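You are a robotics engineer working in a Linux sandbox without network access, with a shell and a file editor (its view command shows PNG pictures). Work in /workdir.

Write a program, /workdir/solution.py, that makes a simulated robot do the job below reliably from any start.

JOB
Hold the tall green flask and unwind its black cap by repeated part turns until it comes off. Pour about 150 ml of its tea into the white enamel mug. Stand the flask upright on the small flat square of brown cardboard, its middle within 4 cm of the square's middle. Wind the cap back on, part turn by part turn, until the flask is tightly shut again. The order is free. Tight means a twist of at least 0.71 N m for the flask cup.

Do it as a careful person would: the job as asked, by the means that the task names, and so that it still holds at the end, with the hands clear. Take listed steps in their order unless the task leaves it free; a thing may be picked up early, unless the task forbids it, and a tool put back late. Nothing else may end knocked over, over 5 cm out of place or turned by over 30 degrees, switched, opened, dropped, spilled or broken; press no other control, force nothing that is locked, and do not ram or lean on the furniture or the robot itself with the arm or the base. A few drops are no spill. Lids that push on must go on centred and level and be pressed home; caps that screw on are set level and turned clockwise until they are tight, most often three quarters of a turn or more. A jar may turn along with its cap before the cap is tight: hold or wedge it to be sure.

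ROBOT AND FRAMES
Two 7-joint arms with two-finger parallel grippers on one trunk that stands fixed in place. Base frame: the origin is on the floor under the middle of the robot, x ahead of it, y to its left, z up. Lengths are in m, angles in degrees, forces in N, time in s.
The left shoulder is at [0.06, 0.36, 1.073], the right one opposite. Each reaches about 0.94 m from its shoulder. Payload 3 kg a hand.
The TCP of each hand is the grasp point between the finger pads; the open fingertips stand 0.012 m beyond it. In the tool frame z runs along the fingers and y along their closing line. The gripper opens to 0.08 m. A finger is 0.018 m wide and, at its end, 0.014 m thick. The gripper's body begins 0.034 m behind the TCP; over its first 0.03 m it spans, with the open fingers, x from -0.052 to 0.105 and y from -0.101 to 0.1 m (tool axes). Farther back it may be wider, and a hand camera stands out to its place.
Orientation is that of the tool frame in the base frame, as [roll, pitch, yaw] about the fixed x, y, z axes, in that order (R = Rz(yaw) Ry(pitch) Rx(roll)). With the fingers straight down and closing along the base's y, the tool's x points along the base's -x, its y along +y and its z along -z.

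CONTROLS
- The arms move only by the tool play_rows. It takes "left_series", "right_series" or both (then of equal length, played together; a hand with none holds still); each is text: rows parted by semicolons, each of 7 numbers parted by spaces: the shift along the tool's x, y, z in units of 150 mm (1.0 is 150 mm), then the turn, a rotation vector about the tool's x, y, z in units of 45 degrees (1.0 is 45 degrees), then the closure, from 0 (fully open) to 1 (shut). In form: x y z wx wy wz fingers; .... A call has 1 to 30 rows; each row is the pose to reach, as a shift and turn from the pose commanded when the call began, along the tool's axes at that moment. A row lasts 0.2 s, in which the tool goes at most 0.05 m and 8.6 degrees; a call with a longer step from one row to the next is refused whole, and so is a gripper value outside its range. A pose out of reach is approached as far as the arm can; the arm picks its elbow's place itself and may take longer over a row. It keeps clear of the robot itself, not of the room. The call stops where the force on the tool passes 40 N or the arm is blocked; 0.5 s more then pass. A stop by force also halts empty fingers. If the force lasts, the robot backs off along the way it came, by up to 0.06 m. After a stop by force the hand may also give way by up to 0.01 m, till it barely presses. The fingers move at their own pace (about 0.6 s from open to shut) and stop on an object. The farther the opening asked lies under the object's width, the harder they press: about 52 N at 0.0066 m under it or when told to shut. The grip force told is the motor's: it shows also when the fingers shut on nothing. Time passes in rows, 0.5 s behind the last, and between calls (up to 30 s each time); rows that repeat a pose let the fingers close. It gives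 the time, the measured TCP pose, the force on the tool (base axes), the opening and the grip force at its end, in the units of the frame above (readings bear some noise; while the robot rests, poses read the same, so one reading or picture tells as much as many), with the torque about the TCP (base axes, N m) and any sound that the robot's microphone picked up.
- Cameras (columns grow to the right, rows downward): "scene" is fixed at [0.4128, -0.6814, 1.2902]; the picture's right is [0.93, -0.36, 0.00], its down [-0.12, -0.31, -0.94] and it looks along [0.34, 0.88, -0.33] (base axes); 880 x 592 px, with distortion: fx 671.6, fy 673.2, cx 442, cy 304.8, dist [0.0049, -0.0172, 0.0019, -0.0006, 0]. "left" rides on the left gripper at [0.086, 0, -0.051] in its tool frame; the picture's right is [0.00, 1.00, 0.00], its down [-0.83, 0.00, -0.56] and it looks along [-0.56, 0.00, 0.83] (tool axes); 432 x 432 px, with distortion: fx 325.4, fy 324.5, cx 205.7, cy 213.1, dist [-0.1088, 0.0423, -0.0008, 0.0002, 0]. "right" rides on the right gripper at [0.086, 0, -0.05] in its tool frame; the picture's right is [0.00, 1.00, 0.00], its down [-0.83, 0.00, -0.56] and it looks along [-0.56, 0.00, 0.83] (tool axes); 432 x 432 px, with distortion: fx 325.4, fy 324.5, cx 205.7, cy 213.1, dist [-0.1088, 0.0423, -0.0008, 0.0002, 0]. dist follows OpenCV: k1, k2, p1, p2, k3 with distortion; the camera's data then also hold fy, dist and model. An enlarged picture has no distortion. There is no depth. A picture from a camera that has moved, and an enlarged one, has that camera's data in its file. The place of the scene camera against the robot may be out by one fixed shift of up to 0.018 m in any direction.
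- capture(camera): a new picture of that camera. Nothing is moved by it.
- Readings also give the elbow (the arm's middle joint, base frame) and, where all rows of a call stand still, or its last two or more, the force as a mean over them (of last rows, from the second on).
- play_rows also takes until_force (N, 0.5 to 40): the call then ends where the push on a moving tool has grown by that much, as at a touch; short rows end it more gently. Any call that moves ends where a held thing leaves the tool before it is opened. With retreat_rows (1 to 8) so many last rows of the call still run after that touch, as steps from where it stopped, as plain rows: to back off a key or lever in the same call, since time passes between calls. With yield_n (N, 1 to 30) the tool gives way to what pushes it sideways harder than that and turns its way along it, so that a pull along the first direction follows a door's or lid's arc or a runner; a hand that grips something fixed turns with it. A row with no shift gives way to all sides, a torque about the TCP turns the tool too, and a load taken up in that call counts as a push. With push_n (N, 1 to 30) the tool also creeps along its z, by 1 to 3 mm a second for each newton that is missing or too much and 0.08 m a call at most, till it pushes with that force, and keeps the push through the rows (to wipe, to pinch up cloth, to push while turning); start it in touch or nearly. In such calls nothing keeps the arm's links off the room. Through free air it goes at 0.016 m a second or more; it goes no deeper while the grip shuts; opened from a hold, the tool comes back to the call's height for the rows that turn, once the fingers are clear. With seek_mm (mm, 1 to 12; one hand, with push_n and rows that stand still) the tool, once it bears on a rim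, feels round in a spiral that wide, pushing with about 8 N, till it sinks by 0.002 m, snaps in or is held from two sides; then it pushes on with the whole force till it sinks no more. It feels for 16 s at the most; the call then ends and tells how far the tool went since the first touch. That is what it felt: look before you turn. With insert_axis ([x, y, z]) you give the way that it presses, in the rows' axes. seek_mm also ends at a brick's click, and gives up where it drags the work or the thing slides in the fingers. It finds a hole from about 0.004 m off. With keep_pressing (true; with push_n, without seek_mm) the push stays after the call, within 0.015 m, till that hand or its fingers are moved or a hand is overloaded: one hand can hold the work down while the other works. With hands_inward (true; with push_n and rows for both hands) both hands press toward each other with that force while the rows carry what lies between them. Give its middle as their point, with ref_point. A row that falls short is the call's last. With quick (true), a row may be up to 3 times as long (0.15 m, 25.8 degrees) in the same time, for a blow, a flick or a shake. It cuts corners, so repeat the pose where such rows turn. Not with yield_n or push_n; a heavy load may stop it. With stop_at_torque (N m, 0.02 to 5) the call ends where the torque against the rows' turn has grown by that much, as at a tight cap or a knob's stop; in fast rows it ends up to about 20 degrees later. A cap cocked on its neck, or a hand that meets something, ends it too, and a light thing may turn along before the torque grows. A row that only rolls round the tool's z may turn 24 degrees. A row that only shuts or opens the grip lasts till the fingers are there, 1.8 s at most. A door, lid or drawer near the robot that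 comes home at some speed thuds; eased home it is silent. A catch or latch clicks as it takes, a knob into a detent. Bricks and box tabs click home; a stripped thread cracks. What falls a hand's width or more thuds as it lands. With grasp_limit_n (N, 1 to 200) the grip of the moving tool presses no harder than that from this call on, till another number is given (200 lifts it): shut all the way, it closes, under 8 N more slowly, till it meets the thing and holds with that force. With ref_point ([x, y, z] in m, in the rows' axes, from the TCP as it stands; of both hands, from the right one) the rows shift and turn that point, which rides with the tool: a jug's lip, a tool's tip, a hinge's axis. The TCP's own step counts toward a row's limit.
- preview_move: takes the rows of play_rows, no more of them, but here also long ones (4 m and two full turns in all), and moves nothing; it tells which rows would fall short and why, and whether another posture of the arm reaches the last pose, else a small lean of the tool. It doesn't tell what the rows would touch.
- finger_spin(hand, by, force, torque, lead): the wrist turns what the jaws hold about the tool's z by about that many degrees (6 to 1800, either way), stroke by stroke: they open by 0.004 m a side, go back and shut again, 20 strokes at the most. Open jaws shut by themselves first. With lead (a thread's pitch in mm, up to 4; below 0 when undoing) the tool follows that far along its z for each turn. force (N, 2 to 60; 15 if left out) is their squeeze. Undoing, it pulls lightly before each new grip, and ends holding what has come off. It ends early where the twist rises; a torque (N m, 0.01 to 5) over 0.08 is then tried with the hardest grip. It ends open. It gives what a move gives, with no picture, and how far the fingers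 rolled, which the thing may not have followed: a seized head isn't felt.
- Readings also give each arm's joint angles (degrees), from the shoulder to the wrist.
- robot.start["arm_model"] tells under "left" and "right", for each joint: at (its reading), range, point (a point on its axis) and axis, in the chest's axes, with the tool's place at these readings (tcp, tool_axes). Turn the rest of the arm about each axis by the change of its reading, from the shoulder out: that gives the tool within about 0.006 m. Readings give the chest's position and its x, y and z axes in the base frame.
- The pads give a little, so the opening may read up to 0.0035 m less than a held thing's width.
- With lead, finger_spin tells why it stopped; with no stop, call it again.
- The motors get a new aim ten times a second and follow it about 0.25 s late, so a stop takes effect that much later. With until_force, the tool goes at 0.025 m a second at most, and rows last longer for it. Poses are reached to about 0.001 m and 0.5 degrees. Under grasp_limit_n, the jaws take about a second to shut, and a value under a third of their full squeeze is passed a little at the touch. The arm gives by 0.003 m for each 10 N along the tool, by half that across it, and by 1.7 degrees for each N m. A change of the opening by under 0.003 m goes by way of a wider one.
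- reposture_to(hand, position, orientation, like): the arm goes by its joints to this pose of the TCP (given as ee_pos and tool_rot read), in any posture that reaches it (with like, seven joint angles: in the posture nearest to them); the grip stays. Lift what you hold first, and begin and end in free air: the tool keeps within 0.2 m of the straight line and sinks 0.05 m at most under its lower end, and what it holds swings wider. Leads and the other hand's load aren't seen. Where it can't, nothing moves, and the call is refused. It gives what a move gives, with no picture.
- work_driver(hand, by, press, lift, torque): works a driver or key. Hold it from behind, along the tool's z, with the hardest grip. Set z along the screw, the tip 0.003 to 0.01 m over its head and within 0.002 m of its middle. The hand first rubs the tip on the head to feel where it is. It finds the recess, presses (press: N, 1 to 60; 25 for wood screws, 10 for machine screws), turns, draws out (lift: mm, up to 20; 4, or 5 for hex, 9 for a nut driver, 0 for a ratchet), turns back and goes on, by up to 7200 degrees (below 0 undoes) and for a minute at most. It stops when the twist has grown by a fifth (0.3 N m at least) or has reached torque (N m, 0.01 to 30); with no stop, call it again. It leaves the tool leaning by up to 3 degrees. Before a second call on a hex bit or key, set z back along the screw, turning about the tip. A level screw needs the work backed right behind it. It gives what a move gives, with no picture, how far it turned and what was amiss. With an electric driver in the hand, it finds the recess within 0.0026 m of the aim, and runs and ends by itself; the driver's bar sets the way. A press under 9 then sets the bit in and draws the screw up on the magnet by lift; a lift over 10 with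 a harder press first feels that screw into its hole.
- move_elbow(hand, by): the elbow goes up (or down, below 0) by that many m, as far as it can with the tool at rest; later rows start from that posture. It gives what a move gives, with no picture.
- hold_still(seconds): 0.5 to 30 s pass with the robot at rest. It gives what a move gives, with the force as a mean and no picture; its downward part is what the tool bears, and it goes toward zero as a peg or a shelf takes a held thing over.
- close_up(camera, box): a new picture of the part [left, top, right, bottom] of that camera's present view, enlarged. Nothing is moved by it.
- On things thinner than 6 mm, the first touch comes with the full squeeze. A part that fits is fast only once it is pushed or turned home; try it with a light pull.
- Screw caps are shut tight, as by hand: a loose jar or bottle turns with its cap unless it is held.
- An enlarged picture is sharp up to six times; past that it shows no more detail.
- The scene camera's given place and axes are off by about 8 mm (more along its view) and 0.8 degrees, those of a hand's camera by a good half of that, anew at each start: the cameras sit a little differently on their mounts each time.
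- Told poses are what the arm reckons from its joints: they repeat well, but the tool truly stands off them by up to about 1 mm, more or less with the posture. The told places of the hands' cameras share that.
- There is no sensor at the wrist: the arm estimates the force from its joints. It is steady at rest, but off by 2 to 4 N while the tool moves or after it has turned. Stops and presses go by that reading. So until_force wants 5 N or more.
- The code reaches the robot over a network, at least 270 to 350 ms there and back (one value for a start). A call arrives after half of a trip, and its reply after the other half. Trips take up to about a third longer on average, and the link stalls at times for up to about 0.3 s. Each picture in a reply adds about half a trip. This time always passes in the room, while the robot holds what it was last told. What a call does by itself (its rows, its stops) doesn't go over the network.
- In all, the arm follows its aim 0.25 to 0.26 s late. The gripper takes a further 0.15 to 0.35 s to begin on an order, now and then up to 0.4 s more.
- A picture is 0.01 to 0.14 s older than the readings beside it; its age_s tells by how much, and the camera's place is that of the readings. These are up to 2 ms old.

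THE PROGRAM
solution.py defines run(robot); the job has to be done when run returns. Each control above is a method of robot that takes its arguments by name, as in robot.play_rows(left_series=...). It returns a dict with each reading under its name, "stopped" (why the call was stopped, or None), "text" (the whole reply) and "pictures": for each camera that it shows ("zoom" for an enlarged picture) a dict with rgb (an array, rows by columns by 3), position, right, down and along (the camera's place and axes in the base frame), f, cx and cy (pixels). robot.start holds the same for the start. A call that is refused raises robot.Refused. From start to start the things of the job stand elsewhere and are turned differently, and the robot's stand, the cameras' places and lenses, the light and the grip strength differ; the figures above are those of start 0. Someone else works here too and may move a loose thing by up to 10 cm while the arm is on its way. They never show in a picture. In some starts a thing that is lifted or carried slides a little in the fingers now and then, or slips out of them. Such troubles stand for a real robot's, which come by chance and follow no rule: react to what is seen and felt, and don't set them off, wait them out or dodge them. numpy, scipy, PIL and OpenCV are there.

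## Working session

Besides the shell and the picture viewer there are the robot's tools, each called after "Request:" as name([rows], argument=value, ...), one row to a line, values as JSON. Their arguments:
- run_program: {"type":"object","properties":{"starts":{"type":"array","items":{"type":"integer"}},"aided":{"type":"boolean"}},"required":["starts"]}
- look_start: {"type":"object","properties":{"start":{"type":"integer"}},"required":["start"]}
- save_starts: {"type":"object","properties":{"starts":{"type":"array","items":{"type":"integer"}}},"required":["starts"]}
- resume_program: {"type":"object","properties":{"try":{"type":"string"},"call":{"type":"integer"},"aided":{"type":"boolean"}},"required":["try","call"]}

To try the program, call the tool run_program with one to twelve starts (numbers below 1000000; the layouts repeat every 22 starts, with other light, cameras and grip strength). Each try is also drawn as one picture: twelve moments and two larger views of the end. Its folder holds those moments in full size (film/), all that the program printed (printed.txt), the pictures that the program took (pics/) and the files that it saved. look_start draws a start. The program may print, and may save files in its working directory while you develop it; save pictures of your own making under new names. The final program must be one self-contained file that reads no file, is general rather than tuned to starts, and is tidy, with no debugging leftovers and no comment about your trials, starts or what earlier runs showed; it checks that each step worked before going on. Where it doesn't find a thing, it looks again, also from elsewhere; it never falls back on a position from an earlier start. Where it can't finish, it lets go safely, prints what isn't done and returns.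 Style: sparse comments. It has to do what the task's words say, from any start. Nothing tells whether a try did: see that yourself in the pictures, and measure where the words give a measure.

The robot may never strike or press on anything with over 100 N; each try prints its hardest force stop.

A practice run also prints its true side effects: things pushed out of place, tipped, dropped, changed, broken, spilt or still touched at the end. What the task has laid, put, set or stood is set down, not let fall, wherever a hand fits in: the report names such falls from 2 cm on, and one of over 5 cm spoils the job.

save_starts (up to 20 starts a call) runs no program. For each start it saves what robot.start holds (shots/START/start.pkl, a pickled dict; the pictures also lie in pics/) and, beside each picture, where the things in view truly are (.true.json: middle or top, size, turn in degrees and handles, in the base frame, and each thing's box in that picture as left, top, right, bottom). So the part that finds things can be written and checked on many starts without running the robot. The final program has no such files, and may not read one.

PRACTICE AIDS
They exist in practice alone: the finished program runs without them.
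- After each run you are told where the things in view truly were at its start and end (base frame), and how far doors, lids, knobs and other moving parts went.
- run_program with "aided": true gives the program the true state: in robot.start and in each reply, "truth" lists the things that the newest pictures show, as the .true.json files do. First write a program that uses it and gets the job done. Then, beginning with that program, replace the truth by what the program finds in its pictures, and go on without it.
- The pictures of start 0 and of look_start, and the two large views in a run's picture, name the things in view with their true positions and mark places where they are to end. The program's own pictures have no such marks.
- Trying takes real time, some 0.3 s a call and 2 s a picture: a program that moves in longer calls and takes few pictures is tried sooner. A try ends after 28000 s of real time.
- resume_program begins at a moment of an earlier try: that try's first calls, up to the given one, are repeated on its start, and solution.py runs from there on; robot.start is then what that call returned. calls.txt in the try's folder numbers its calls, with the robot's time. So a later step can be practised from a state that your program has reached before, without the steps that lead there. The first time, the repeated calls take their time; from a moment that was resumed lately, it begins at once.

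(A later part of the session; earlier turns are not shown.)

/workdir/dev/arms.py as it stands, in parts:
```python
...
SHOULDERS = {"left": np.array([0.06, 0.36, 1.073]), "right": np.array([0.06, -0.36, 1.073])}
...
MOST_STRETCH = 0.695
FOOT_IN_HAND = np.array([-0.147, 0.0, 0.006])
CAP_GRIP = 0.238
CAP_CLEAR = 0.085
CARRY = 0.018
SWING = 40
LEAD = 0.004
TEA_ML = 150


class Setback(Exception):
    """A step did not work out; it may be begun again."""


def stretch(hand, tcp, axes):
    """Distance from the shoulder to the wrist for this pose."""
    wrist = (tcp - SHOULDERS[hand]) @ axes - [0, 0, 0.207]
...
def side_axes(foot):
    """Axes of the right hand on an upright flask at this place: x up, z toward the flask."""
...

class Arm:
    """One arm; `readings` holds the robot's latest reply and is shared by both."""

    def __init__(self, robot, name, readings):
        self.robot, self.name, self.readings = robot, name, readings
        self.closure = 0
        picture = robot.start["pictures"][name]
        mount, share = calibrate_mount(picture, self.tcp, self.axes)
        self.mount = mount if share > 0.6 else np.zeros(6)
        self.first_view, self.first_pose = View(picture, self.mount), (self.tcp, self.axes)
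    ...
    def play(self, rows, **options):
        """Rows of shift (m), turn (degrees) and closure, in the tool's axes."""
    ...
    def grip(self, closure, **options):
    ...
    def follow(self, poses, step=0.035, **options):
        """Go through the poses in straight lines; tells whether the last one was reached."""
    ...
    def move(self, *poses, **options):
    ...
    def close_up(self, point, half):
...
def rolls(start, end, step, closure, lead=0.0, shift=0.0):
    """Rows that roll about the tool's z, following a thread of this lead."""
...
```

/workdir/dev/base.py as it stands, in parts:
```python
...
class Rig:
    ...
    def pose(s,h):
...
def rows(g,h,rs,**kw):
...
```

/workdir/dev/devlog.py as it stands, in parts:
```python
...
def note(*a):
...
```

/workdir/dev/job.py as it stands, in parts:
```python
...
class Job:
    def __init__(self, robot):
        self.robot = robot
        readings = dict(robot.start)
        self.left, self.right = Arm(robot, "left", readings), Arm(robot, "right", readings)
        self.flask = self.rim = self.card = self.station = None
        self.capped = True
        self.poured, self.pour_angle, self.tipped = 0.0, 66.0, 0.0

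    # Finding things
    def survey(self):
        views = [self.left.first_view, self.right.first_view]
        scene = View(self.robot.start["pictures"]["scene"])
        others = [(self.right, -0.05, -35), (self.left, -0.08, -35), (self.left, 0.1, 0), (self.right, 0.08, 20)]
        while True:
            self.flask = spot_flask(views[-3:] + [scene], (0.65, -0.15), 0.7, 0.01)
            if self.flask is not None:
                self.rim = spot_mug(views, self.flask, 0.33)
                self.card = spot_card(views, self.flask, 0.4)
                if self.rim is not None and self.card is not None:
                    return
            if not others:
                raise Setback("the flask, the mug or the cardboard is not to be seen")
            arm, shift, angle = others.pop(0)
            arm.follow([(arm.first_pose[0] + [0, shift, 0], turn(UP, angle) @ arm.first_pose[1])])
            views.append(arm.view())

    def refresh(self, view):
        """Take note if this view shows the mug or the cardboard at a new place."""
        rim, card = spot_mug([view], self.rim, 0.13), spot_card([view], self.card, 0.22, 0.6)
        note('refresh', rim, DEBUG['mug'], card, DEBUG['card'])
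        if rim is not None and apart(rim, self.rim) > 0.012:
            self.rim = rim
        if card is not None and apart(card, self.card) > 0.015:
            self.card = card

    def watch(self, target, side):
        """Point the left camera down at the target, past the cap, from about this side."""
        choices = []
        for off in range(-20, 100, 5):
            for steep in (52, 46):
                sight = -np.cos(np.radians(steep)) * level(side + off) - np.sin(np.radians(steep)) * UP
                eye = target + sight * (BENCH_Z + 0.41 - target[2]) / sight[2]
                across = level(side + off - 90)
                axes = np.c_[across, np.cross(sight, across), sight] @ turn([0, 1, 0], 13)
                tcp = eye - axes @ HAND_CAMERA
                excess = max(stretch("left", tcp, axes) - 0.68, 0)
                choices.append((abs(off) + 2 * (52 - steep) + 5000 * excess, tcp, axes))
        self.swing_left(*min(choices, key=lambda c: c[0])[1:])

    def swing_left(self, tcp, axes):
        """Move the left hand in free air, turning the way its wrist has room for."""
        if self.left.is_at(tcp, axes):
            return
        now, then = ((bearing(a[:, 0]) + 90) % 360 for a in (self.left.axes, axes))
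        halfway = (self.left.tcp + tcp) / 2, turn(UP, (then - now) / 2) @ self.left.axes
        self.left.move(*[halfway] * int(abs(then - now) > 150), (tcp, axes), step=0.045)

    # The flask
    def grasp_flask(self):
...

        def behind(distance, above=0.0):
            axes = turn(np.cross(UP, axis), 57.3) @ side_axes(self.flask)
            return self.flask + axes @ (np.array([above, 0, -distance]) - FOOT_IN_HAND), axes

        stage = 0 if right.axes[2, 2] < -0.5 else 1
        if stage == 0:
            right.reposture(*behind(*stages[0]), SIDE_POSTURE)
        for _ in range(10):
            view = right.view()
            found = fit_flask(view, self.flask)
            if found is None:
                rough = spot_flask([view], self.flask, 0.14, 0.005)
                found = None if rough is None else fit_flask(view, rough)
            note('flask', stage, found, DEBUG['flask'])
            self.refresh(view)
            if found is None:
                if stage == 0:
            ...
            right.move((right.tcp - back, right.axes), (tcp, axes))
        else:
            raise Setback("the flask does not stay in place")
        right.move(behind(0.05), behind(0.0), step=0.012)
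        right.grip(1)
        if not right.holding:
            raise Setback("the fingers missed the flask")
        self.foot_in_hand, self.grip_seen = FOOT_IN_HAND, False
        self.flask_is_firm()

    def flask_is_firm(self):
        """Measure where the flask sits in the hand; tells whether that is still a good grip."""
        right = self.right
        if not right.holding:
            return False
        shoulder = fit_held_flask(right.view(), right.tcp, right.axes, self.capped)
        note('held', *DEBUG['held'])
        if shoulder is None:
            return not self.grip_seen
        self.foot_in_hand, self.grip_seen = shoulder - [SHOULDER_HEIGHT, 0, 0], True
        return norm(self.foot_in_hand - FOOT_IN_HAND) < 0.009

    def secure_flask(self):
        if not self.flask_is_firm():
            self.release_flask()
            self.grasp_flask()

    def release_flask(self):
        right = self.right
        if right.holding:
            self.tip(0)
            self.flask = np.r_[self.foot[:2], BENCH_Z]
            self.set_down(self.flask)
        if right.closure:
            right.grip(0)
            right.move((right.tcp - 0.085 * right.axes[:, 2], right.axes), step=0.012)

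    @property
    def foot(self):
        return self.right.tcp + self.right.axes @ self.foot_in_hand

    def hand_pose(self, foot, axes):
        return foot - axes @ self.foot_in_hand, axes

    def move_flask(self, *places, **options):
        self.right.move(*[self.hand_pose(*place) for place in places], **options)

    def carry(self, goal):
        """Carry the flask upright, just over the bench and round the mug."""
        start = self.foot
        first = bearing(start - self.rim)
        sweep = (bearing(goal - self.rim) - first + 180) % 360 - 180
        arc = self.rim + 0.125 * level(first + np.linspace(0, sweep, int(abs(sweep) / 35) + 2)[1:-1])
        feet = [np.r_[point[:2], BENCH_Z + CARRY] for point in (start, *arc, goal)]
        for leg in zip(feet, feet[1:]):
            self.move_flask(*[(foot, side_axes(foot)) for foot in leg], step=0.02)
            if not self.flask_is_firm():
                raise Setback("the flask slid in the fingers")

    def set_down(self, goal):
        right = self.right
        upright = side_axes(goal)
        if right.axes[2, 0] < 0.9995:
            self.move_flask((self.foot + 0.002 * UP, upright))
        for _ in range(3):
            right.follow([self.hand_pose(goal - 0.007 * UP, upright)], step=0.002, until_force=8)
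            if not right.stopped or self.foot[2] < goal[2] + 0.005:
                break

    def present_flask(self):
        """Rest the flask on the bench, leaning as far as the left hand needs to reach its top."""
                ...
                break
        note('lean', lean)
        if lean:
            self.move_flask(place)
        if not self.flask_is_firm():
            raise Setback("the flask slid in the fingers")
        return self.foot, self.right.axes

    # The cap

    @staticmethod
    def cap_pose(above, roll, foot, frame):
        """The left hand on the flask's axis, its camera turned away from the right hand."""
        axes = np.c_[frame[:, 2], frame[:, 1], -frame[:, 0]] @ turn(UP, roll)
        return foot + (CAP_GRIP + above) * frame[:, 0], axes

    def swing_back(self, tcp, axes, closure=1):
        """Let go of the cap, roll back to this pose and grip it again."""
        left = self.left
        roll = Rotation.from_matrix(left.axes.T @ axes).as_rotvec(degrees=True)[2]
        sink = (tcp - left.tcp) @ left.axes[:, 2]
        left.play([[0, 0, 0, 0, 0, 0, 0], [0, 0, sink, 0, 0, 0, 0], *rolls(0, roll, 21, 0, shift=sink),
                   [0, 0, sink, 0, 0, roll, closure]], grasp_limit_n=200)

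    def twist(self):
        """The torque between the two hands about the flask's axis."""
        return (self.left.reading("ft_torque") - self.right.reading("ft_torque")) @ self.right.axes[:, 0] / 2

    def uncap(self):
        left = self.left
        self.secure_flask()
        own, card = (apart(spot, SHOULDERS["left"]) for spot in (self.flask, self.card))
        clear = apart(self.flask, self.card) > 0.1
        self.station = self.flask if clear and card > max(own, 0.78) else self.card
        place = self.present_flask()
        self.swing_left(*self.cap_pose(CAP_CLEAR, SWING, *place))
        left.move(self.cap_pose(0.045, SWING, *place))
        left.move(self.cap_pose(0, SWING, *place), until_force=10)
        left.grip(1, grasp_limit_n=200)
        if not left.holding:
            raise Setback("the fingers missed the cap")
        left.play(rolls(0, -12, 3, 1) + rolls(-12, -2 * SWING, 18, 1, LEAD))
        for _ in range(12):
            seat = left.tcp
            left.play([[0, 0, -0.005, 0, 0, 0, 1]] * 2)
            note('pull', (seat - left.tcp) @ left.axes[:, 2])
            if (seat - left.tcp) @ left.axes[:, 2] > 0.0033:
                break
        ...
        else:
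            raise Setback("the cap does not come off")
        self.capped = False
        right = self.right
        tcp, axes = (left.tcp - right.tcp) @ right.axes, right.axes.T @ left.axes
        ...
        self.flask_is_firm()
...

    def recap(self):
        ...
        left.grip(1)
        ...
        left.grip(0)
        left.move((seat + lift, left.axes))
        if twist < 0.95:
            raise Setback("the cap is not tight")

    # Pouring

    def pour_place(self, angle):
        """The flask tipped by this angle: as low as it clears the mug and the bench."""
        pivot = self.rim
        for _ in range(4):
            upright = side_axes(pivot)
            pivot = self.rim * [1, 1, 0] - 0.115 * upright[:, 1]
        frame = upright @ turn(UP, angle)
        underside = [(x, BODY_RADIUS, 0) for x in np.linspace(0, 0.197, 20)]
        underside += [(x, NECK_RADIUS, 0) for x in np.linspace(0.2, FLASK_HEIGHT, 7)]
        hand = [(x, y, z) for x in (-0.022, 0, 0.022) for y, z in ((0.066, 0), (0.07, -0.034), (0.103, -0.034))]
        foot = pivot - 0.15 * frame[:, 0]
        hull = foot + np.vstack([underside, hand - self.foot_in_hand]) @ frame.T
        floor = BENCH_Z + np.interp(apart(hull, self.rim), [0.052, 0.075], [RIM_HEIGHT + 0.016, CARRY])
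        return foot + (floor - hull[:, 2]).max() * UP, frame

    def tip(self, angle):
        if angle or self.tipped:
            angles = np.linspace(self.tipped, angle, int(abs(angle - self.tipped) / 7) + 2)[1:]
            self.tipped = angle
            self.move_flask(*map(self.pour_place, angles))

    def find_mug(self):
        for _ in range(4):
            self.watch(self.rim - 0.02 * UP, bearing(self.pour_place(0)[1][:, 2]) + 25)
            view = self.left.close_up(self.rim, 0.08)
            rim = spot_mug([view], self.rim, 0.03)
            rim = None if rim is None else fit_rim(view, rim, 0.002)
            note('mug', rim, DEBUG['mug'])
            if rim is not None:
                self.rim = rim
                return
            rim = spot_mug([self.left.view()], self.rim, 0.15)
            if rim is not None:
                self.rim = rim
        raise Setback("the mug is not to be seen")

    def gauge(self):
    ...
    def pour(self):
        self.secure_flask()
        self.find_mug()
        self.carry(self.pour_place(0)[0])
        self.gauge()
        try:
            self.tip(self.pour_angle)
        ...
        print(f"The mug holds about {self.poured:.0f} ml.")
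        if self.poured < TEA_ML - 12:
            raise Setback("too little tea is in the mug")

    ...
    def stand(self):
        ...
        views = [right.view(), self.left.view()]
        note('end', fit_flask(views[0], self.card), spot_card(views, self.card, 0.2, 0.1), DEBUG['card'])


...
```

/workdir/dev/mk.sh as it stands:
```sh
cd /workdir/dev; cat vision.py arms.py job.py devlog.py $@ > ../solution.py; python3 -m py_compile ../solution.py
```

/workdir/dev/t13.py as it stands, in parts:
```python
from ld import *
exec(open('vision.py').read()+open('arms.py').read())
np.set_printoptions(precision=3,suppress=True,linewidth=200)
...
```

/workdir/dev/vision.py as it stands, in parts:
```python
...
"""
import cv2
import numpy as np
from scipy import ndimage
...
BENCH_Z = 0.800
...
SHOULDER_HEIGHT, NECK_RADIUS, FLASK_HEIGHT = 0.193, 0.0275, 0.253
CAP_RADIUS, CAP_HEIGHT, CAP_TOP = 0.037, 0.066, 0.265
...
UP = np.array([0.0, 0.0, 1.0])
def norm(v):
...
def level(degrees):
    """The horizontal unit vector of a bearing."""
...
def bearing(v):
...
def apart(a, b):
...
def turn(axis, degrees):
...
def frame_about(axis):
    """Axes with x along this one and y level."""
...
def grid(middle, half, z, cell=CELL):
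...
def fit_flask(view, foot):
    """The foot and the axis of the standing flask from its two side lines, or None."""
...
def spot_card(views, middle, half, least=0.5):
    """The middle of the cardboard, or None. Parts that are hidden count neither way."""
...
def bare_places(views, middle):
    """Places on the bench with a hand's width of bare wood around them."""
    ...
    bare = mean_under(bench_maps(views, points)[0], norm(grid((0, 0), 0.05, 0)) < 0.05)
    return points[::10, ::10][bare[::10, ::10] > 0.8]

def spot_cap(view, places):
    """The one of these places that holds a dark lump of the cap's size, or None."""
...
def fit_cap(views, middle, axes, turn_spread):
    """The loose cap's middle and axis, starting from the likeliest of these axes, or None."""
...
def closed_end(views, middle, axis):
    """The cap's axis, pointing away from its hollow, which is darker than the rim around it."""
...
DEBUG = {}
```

```bash
cd /workdir/dev && sed -i '/cal.items/d' t13.py && python3 t13.py
```

```text
0 97 82 28 [-0.195  0.249 -0.041] 0.64 decoy [ 1.038 -0.091  0.835] 0.68
1 108 80 53 [-0.195  0.357 -0.041] 0.57 decoy [ 0.933 -0.288  0.835] 0.6
2 81 65 26 [-0.188  0.272 -0.041] 0.61 decoy [ 1.025 -0.133  0.835] 0.64
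3 73 40 17 [-0.188  0.296 -0.041] 0.65 decoy [ 1.015 -0.094  0.835] 0.66
4 71 58 29 [-0.187  0.24  -0.041] 0.58 decoy [ 0.931 -0.105  0.835] 0.67
5 68 43 14 [-0.179  0.24  -0.041] 0.61 decoy [ 0.874 -0.13   0.835] 0.68
6 94 41 17 [-0.192  0.356 -0.041] 0.63 decoy [1.166 0.456 0.835] 0.67
7 65 30 2 [-0.171 -0.039 -0.041] 0.75 decoy [0.917 0.456 0.835] 0.65
8 84 55 26 [-0.195  0.242 -0.041] 0.59 decoy [ 0.933 -0.158  0.835] 0.72
9 97 39 11 [-0.194  0.355 -0.041] 0.53 decoy [0.959 0.465 0.835] 0.65
10 76 33 11 [-0.179  0.346 -0.041] 0.59 decoy [0.679 0.416 0.835] 0.59
11 64 26 3 [ 0.128  0.406 -0.041] 0.78 decoy [ 0.763 -0.118  0.835] 0.58
12 59 30 8 [-0.192  0.227 -0.041] 0.6 decoy [0.626 0.372 0.835] 0.59
13 68 52 18 [-0.181  0.249 -0.041] 0.62 decoy [ 0.942 -0.101  0.835] 0.61
14 85 37 10 [-0.195  0.336 -0.041] 0.57 decoy [ 0.948 -0.219  0.835] 0.77
15 72 60 26 [-0.178  0.248 -0.041] 0.6 decoy [ 0.93  -0.132  0.835] 0.61
16 104 39 13 [-0.182  0.393 -0.041] 0.58 decoy [ 1.096 -0.107  0.835] 0.65
17 104 67 40 [-0.183  0.402 -0.041] 0.58 decoy [ 0.755 -0.223  0.835] 0.7
18 85 63 13 [-0.179  0.254 -0.041] 0.6 decoy [ 0.789 -0.166  0.835] 0.59
19 105 48 16 [-0.188  0.408 -0.041] 0.52 decoy [0.73  0.328 0.835] 0.6
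20 74 43 3 [ 0.095  0.373 -0.041] 0.78 decoy [ 0.805 -0.071  0.835] 0.55
21 78 35 12 [-0.187  0.33  -0.041] 0.61 decoy [ 0.901 -0.14   0.835] 0.67
```

```bash
cd /workdir/dev && python3 - <<'E'
v=open('vision.py').read()
v=v.replace('bare[::10, ::10] > 0.8]','bare[::10, ::10] > 0.95]')
v=v.replace('import cv2\n','from collections import Counter\nfrom itertools import product\n\nimport cv2\n')
open('vision.py','w').write(v)

a=open('arms.py').read()
a=a.replace('CAP_GRIP = 0.238\n','CAP_MIDDLE = CAP_TOP - CAP_HEIGHT / 2\n')
a=a.replace('TEA_ML = 150\n','''TEA_ML = 150
TRIES = 4
TIGHT, LOOSE, OFF = "tight", "loose", "off"

# Balls (x, y, z, radius in the tool frame) that cover the fingers, palm, camera and wrist.
HAND_BALLS = np.array([(0, y, 0, 0.012) for y in (-0.05, 0.05)]
                      + [(0, y, -0.064, 0.036) for y in (-0.075, -0.025, 0.025, 0.075)]
                      + [(0.088, 0, -0.062, 0.028), (0, 0, -0.13, 0.07), (0, 0, -0.21, 0.085)])
''')
a=a.replace('''class Arm:
''','''def cap_grasp(middle, frame, roll, slant=0):
    """The left hand on a cap whose axis is the frame's x: rolled about it, then slanted off it."""
    axes = np.c_[frame[:, 2], frame[:, 1], -frame[:, 0]] @ turn(UP, roll) @ turn([0, 1, 0], slant)
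    along = 0.016 if abs(slant) <= 90 else -0.016
    back = min(0.022 * abs(np.sin(np.radians(slant))) - 0.01, 0.007)
    return middle + along * frame[:, 0] - back * axes[:, 2], axes


def overhead(tcp, axes):
    """The nearest pose of the left hand that is higher than the flask and within reach."""
    tcp = np.r_[tcp[:2], max(tcp[2], BENCH_Z + 0.36)]
    while stretch("left", tcp, axes) > MOST_STRETCH:
        tcp = tcp + 0.01 * level(bearing(SHOULDERS["left"] - tcp))
    return tcp, axes


def heading(axes):
    """How far the left hand is turned about the vertical; its wrist's stop is near 0 and 360."""
    return (bearing(axes[:, 1]) + 180) % 360


def hand_balls(tcp, axes):
    return np.c_[tcp + HAND_BALLS[:, :3] @ axes.T, HAND_BALLS[:, 3]]


class Arm:
''')
open('arms.py','w').write(a)

j=open('job.py').read()
j=j.replace('''        self.capped = True
        self.poured, self.pour_angle, self.tipped = 0.0, 66.0, 0.0
''','''        self.overview = [self.left.first_view, self.right.first_view]
        self.foot_in_hand, self.grip_seen = FOOT_IN_HAND, False
        self.cap, self.seat, self.slant, self.decoys = TIGHT, None, 0, []
        self.poured, self.pour_angle, self.tipped = 0.0, 66.0, 0.0
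        self.stood = False
        self.failures = Counter()

    @property
    def filled(self):
        return self.poured >= TEA_ML - 12

    def next_step(self):
        """The most pressing step that is due and has not been given up, or None."""
        pouring = not self.filled and max(self.failures[self.uncap], self.failures[self.pour]) < TRIES
        due = {self.survey: True} if self.station is None else {
            self.fetch_cap: self.cap == OFF and not self.left.holding,
            self.uncap: pouring and self.cap != OFF,
            self.pour: pouring,
            self.seat_cap: self.cap == OFF and self.left.holding and abs(self.slant) <= 90,
            self.lay_cap: self.cap == OFF and self.left.holding,
            self.tighten: self.cap == LOOSE,
            self.stand: not self.stood}
        return next((step for step in due if due[step] and self.failures[step] < TRIES), None)
''')
j=j.replace('''        views = [self.left.first_view, self.right.first_view]
        scene''','''        views = self.overview
        scene''')
j=j.replace('''                if self.rim is not None and self.card is not None:
                    return
''','''                if self.rim is not None and self.card is not None:
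                    break
''')
j=j.replace('''            views.append(arm.view())

''','''            views.append(arm.view())
        self.choose_station()

    def choose_station(self):
        """The cap is worked on the cardboard, unless the left hand reaches the flask better where it is."""
        own, card = (apart(spot, SHOULDERS["left"]) for spot in (self.flask, self.card))
        clear = apart(self.flask, self.card) > 0.1
        self.station = self.flask if clear and card > max(own, 0.78) else self.card

''')
j=j.replace("eye = target + sight * (BENCH_Z + 0.41 - target[2]) / sight[2]","eye = target + sight * max(BENCH_Z + 0.41 - target[2], 0.3) / sight[2]")
j=j.replace('''        now, then = ((bearing(a[:, 0]) + 90) % 360 for a in (self.left.axes, axes))
        halfway = (self.left.tcp + tcp) / 2, turn(UP, (then - now) / 2) @ self.left.axes
        self.left.move(*[halfway] * int(abs(then - now) > 150), (tcp, axes), step=0.045)
''','''        now, then = heading(self.left.axes), heading(axes)
        halfway = overhead((self.left.tcp + tcp) / 2, turn(UP, (now + then) / 2 + 90) @ np.diag([-1, 1, -1]))
        self.left.move(*[halfway] * int(abs(then - now) > 130), (tcp, axes), step=0.045)

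    def raise_left(self):
        """Take the left hand back along its fingers and up; it lets go of all but the loose cap."""
        left = self.left
        if left.closure and not (self.cap == OFF and left.holding):
            left.grip(0)
        if left.tcp[2] < BENCH_Z + 0.295:
            way = UP if left.closure else -left.axes[:, 2]
            back = left.tcp + min(0.075, BENCH_Z + 0.32 - left.tcp[2]) * way, left.axes
            left.move(back, overhead(*back))
''')
j=j.replace('right.axes, self.capped)','right.axes, self.cap != OFF)')
a0=j.index('    # The cap\n'); a1=j.index('    def swing_back')
j=j[:a0]+'''    # The cap

    @staticmethod
    def cap_pose(above, roll, foot, frame):
        """The left hand on the flask's axis, its camera turned away from the right hand."""
        return cap_grasp(foot + (CAP_MIDDLE + above) * frame[:, 0], frame, roll)

    def grip_cap(self, roll):
        """Take hold of the cap on the flask, coming from above unless the fingers are around it."""
        left, right = self.left, self.right
        if norm(left.tcp - self.cap_pose(0, roll, self.foot, right.axes)[0]) > 0.03:
            self.secure_flask()
            place = self.present_flask()
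            self.swing_left(*self.cap_pose(CAP_CLEAR, roll, *place))
            left.move(self.cap_pose(0.045, roll, *place))
            left.move(self.cap_pose(0, roll, *place), until_force=22)
        else:
            left.move(self.cap_pose(0.002, roll, self.foot, right.axes))
        left.grip(1, grasp_limit_n=200)
        if not left.holding:
            raise Setback("the fingers missed the cap")

'''+j[a1:]
a0=j.index('    def uncap(self)'); a1=j.index('        left.play(rolls(0, -12')
j=j[:a0]+'''    def uncap(self):
        left, right = self.left, self.right
        self.secure_flask()
        if self.cap == TIGHT:
            self.choose_station()
        self.grip_cap(SWING)
        self.cap = LOOSE
'''+j[a1:]
a0=j.index('        self.capped = False\n'); a1=j.index('        for _ in range(10):\n            left.play(rolls(0, 2 * SWING, 14')
j=j[:a0]+'''        self.flask_is_firm()
        self.cap, self.slant = OFF, 0
        self.seat = (left.tcp - self.foot) @ right.axes - [0.0045, 0, 0], right.axes.T @ left.axes
        note('seat', self.seat[0])
        left.move((seat + (CAP_CLEAR - LEAD) * right.axes[:, 0], left.axes), until_force=15)

    def seat_cap(self):
        """Lower the cap over the neck, feeling for the way in if it meets the rim."""
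        left = self.left
        self.secure_flask()
        foot, frame = self.present_flask()
        seat, axes, axis = foot + frame @ self.seat[0], frame @ self.seat[1], frame[:, 0]
        clear = seat + (CAP_CLEAR - LEAD) * axis, axes
        if self.slant:
            self.swing_left(*overhead(clear[0] + 0.1 * (axis - axes[:, 2]), axes))
        self.swing_left(*clear)
        left.move(clear)
        for width in (6, 10, 0):
            left.follow([(left.tcp - ((left.tcp - seat) @ axis + 0.003) * axis, axes)], step=0.004, until_force=8)
            note('seated', (left.tcp - seat) @ axis)
            if not left.holding:
                raise Setback("the cap slipped out")
            if (left.tcp - seat) @ axis < 0.025:
                break
            if not width:
                left.move(clear)
                raise Setback("the cap does not go over the neck")
            left.play([[0, 0, 0, 0, 0, 0, 1]] * 5, push_n=6, seek_mm=width, insert_axis=(-axis @ axes).tolist())
        self.cap = LOOSE
        left.grip(0)
        if self.slant:
            self.raise_left()

    def tighten(self):
        """Run the cap down with a light grip, then turn it home in small steps, weighing the twist."""
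        left = self.left
        self.grip_cap(-SWING)
        seat, axes = self.cap_pose(0.002, -SWING, self.foot, self.right.axes)
        axis = -axes[:, 2]
'''+j[a1:]
j=j.replace('''        left.move((seat + lift, left.axes))
        if twist < 0.95:
            raise Setback("the cap is not tight")
''','''        if twist < 0.95:
            raise Setback("the cap is not tight")
        self.cap = TIGHT
        left.move((seat + (CAP_CLEAR - LEAD) * axis, left.axes))

    # A cap that has slipped out

    def find_cap(self):
        left = self.left
        neck = self.foot + (FLASK_HEIGHT + 0.02) * self.right.axes[:, 0]
        places = np.vstack([grid(self.station, 0.5, BENCH_Z + 0.035, 0.005).reshape(-1, 3),
                            grid(neck, 0.03, neck[2], 0.005).reshape(-1, 3)])
        for angle in (0, -40, 40):
            way = bearing(self.rim - left.first_pose[0]) + 35 + angle
            self.swing_left(left.first_pose[0], turn(UP, way) @ left.first_pose[1])
            view = left.view()
            for _ in range(2):
                for decoy in self.decoys:
                    places = places[norm(places - decoy) > 0.05]
                middle = spot_cap(view, places)
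                note('capspot', middle, DEBUG['cap'])
                if middle is None:
                    break
                views = []
                for side in (205, 125):
                    self.watch(middle, side)
                    views.append(left.close_up(middle, 0.085))
                found = fit_cap(views, middle, [UP, *level(np.arange(0, 180, 30))], 0.3)
                note('capfit', *DEBUG['capfit'])
                if found is not None:
                    return found[0], closed_end(views, *found)
                self.decoys.append(middle)
        self.decoys = []
        raise Setback("the cap is not to be seen")

    def has_room(self, tcp, axes):
        """Whether the left hand reaches this pose clear of the bench, the flask, the mug and the right hand."""
        hover = tcp - 0.07 * axes[:, 2]
        if axes[2, 2] > -0.55 or not 50 < heading(axes) < 330:
            return False
        if max(stretch("left", spot, axes) for spot in (tcp, hover, tcp + 0.075 * UP)) > MOST_STRETCH:
            return False
        wrist = tcp - 0.21 * axes[:, 2]
        elbow = (wrist + SHOULDERS["left"]) / 2 + 0.1 * UP
        own = np.vstack([hand_balls(tcp, axes), hand_balls(hover, axes),
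                         np.linspace([*wrist, 0.085], [*elbow, 0.065], 5)])
        flask = [[*self.foot + height * self.right.axes[:, 0], 0.045] for height in np.linspace(0.02, 0.215, 6)]
        others = np.vstack([hand_balls(self.right.tcp, self.right.axes), flask, [*self.rim - 0.04 * UP, 0.075]])
        gaps = norm(own[:, None, :3] - others[:, :3]) - own[:, None, 3] - others[:, 3]
        return gaps.min() > 0 and (own[:, 2] - own[:, 3]).min() > BENCH_Z + 0.008

    def fetch_cap(self):
        left = self.left
        if self.right.view().green[200, 216] < 0.1:
            self.cap = LOOSE
            return
        middle, axis = self.find_cap()
        note('cap', middle, axis, DEBUG['end'])
        frame = frame_about(axis)
        grasps = []
        for roll, slant in product(range(0, 360, 10), range(-140, 141, 10)):
            tcp, axes = cap_grasp(middle, frame, roll, slant)
            if self.has_room(tcp, axes):
                grasps.append((abs(slant) > 90, axes[2, 2] + 0.1 * (slant > 0), roll, slant))
        if not grasps:
            raise Setback("the cap lies out of reach")
        roll, self.slant = min(grasps)[2:]
        tcp, axes = cap_grasp(middle, frame, roll, self.slant)
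        note('grasp', roll, self.slant, np.degrees(np.arccos(-axes[2, 2])), heading(axes), len(grasps))
        hover = tcp - 0.07 * axes[:, 2], axes
        self.swing_left(*overhead(*hover))
        left.move(hover)
        found = fit_cap([left.view()], middle, [axis], 0.002)
        note('capfit', *DEBUG['capfit'])
        if found is None:
            raise Setback("the cap is not where it was")
        tcp = tcp + (found[0] - middle)
        left.move((tcp - 0.06 * axes[:, 2], axes))
        left.follow([(tcp, axes)], until_force=15)
        if norm(left.tcp - tcp) < 0.006:
            left.grip(1, grasp_limit_n=200)
        if not left.holding:
            raise Setback("the fingers missed the cap")
        short = (left.tcp - tcp) @ axes * [1, 0, 1]
        tcp, axes = cap_grasp([CAP_MIDDLE + LEAD, 0, 0], np.eye(3), 160 if self.slant > 0 else -25, self.slant)
        self.seat = tcp + axes @ short, axes
        self.raise_left()

    def lay_cap(self):
        """Set the cap on bare wood near the left arm: on its side if it is held by its open end."""
        left = self.left
        places = sorted(bare_places(self.overview, self.station), key=lambda p: apart(p, SHOULDERS["left"]))
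        frames = [frame_about(axis) for axis in (level(np.arange(0, 360, 30)) if abs(self.slant) > 40 else [UP])]
        poses = (cap_grasp(place + 0.03 * UP, frame, roll, self.slant)
                 for place, frame, roll in product(places, frames, range(0, 360, 90)))
        tcp, axes = next((pose for pose in poses if self.has_room(pose[0] + 0.007 * UP, pose[1])), (None, None))
        if tcp is None:
            raise Setback("there is no room to put the cap down")
        self.swing_left(*overhead(tcp, axes))
        left.move((tcp + 0.08 * UP, axes), (tcp + 0.02 * UP, axes))
        left.follow([(tcp, axes)], step=0.003, until_force=7)
        left.grip(0)
        self.raise_left()
''')
j=j.replace('''    def find_mug(self):
        for _ in range(4):
            self.watch(self.rim - 0.02 * UP, bearing(self.pour_place(0)[1][:, 2]) + 25)''','''    def find_mug(self, *sides):
        for side in sides:
            self.watch(self.rim - 0.02 * UP, bearing(self.pour_place(0)[1][:, 2]) + side)''')
j=j.replace('''        self.find_mug()
        self.carry(self.pour_place(0)[0])
        self.gauge()
''','''        self.find_mug(25, 25, 90, 90, 130, 130)
        self.carry(self.pour_place(0)[0])
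        self.find_mug(25, 25, 25)
        self.carry(self.pour_place(0)[0])
''')
j=j.replace('if self.poured < TEA_ML - 12:','if not self.filled:')
a0=j.index('        feet = [np.r_[point[:2], BENCH_Z + CARRY]'); a1=j.index('    def set_down')
j=j[:a0]+'''        corners = [np.r_[point[:2], BENCH_Z + CARRY] for point in (start, *arc, goal)]
        for a, b in zip(corners, corners[1:]):
            feet = np.linspace(a, b, int(norm(b - a) / 0.035) + 2)
            for leg in zip(feet, feet[1:]):
                self.move_flask(*[(foot, side_axes(foot)) for foot in leg], step=0.02)
                if not self.flask_is_firm():
                    raise Setback("the flask slid in the fingers")

'''+j[a1:]
j=j.replace('"""Carry the flask upright, just over the bench and round the mug."""','"""Carry the flask upright, just over the bench and round the mug, checking the grip often."""')
a0=j.index("        note('end', fit_flask")
j=j[:a0]+'''        found, card = fit_flask(views[0], self.flask), spot_card(views, self.card, 0.2, 0.3)
        note('end', found, card, DEBUG['card'])
        if card is not None:
            self.card = card
        if found is None or apart(found[0], self.card) > 0.03:
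            raise Setback("the flask does not stand on the cardboard")
        self.stood = True

    def withdraw(self):
        """Leave the flask standing on the bench, with both hands clear of it."""
        for retreat in (self.raise_left, self.release_flask):
            self.attempt(retreat)

    def attempt(self, step):
        try:
            step()
            return True
        except (Setback, self.robot.Refused) as setback:
            print(f"{step.__name__}: {setback}")
            note('SETBACK', step.__name__, setback)
            self.failures[step] += 1
            return False


def run(robot):
    job = Job(robot)
    for _ in range(30):
        step = job.next_step()
        if step is None:
            break
        note('STEP', step.__name__, job.flask, job.rim, job.card)
        if not job.attempt(step):
            job.attempt(job.raise_left)
    job.withdraw()
    for done, part in ((job.filled, "the tea is not poured"), (job.cap == TIGHT, "the flask is not tightly shut"),
                       (job.stood, "the flask is not on the cardboard")):
        if not done:
            print(f"Not done: {part}.")
'''
open('job.py','w').write(j)
E
grep -n "capped" job.py; sed -n '/def uncap/,/def seat_cap/p' job.py
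```

```text
    def uncap(self):
        left, right = self.left, self.right
        self.secure_flask()
        if self.cap == TIGHT:
            self.choose_station()
        self.grip_cap(SWING)
        self.cap = LOOSE
        left.play(rolls(0, -12, 3, 1) + rolls(-12, -2 * SWING, 18, 1, LEAD))
        for _ in range(12):
            seat = left.tcp
            left.play([[0, 0, -0.005, 0, 0, 0, 1]] * 2)
            note('pull', (seat - left.tcp) @ left.axes[:, 2])
            if (seat - left.tcp) @ left.axes[:, 2] > 0.0033:
                break
            left.play([[0, 0, 0.005, 0, 0, 0, 1], [0, 0, 0.005, 0, 0, 0, 0]]
                      + rolls(0, 2 * SWING, 20, 0, shift=0.005) + [[0, 0, 0.005, 0, 0, 2 * SWING, 1]]
                      + rolls(2 * SWING, 0, 20, 1, LEAD, shift=0.005))
        else:
            raise Setback("the cap does not come off")
        self.flask_is_firm()
        self.cap, self.slant = OFF, 0
        self.seat = (left.tcp - self.foot) @ right.axes - [0.0045, 0, 0], right.axes.T @ left.axes
        note('seat', self.seat[0])
        left.move((seat + (CAP_CLEAR - LEAD) * right.axes[:, 0], left.axes), until_force=15)

    def seat_cap(self):
```

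```bash
cd /workdir/dev && python3 - <<'E'
j=open('job.py').read()
a0=j.index('        self.flask_is_firm()\n        self.cap, self.slant = OFF, 0'); a1=j.index('    def seat_cap')
j=j[:a0]+'''        tcp, axes = (seat - right.tcp) @ right.axes, right.axes.T @ left.axes
        clear = seat + (CAP_CLEAR - LEAD) * right.axes[:, 0], left.axes
        if not left.follow([clear], until_force=15) and left.holding:
            left.follow([(seat, left.axes)], until_force=15)
            raise Setback("the cap does not come clear of the neck")
        self.cap, self.slant = OFF, 0
        self.flask_is_firm()
        self.seat = tcp - self.foot_in_hand, axes
        note('seat', self.seat[0])

'''+j[a1:]
j=j.replace('''        left = self.left
        if self.right.view().green''','''        left = self.left
        self.raise_left()
        if self.right.view().green''')
j=j.replace("shoulder - [SHOULDER_HEIGHT, 0, 0], True","shoulder * [1, 0, 1] - [SHOULDER_HEIGHT, 0, 0], True")
open('job.py','w').write(j)
E
cat > x3.py <<'E'


def _drop(self):
    left = self.left
    k = int(abs(self.robot.start['left_ee_pos'][0]) * 1e4 + abs(self.robot.start['right_ee_pos'][2]) * 1e4) % 6
    note('DROP ROW', k)
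    play = left.play
    def cut(rows, **options):
        play([[*r[:6], int(i < k)] for i, r in enumerate(rows[:k + 3])], **options)
        self.poured = 150
        left.play = play
        raise Setback('practice drop')
    left.play = cut
    self.find_mug(25)
Job.pour = _drop
E
sh mk.sh x3.py
```

```text
(no output)
```

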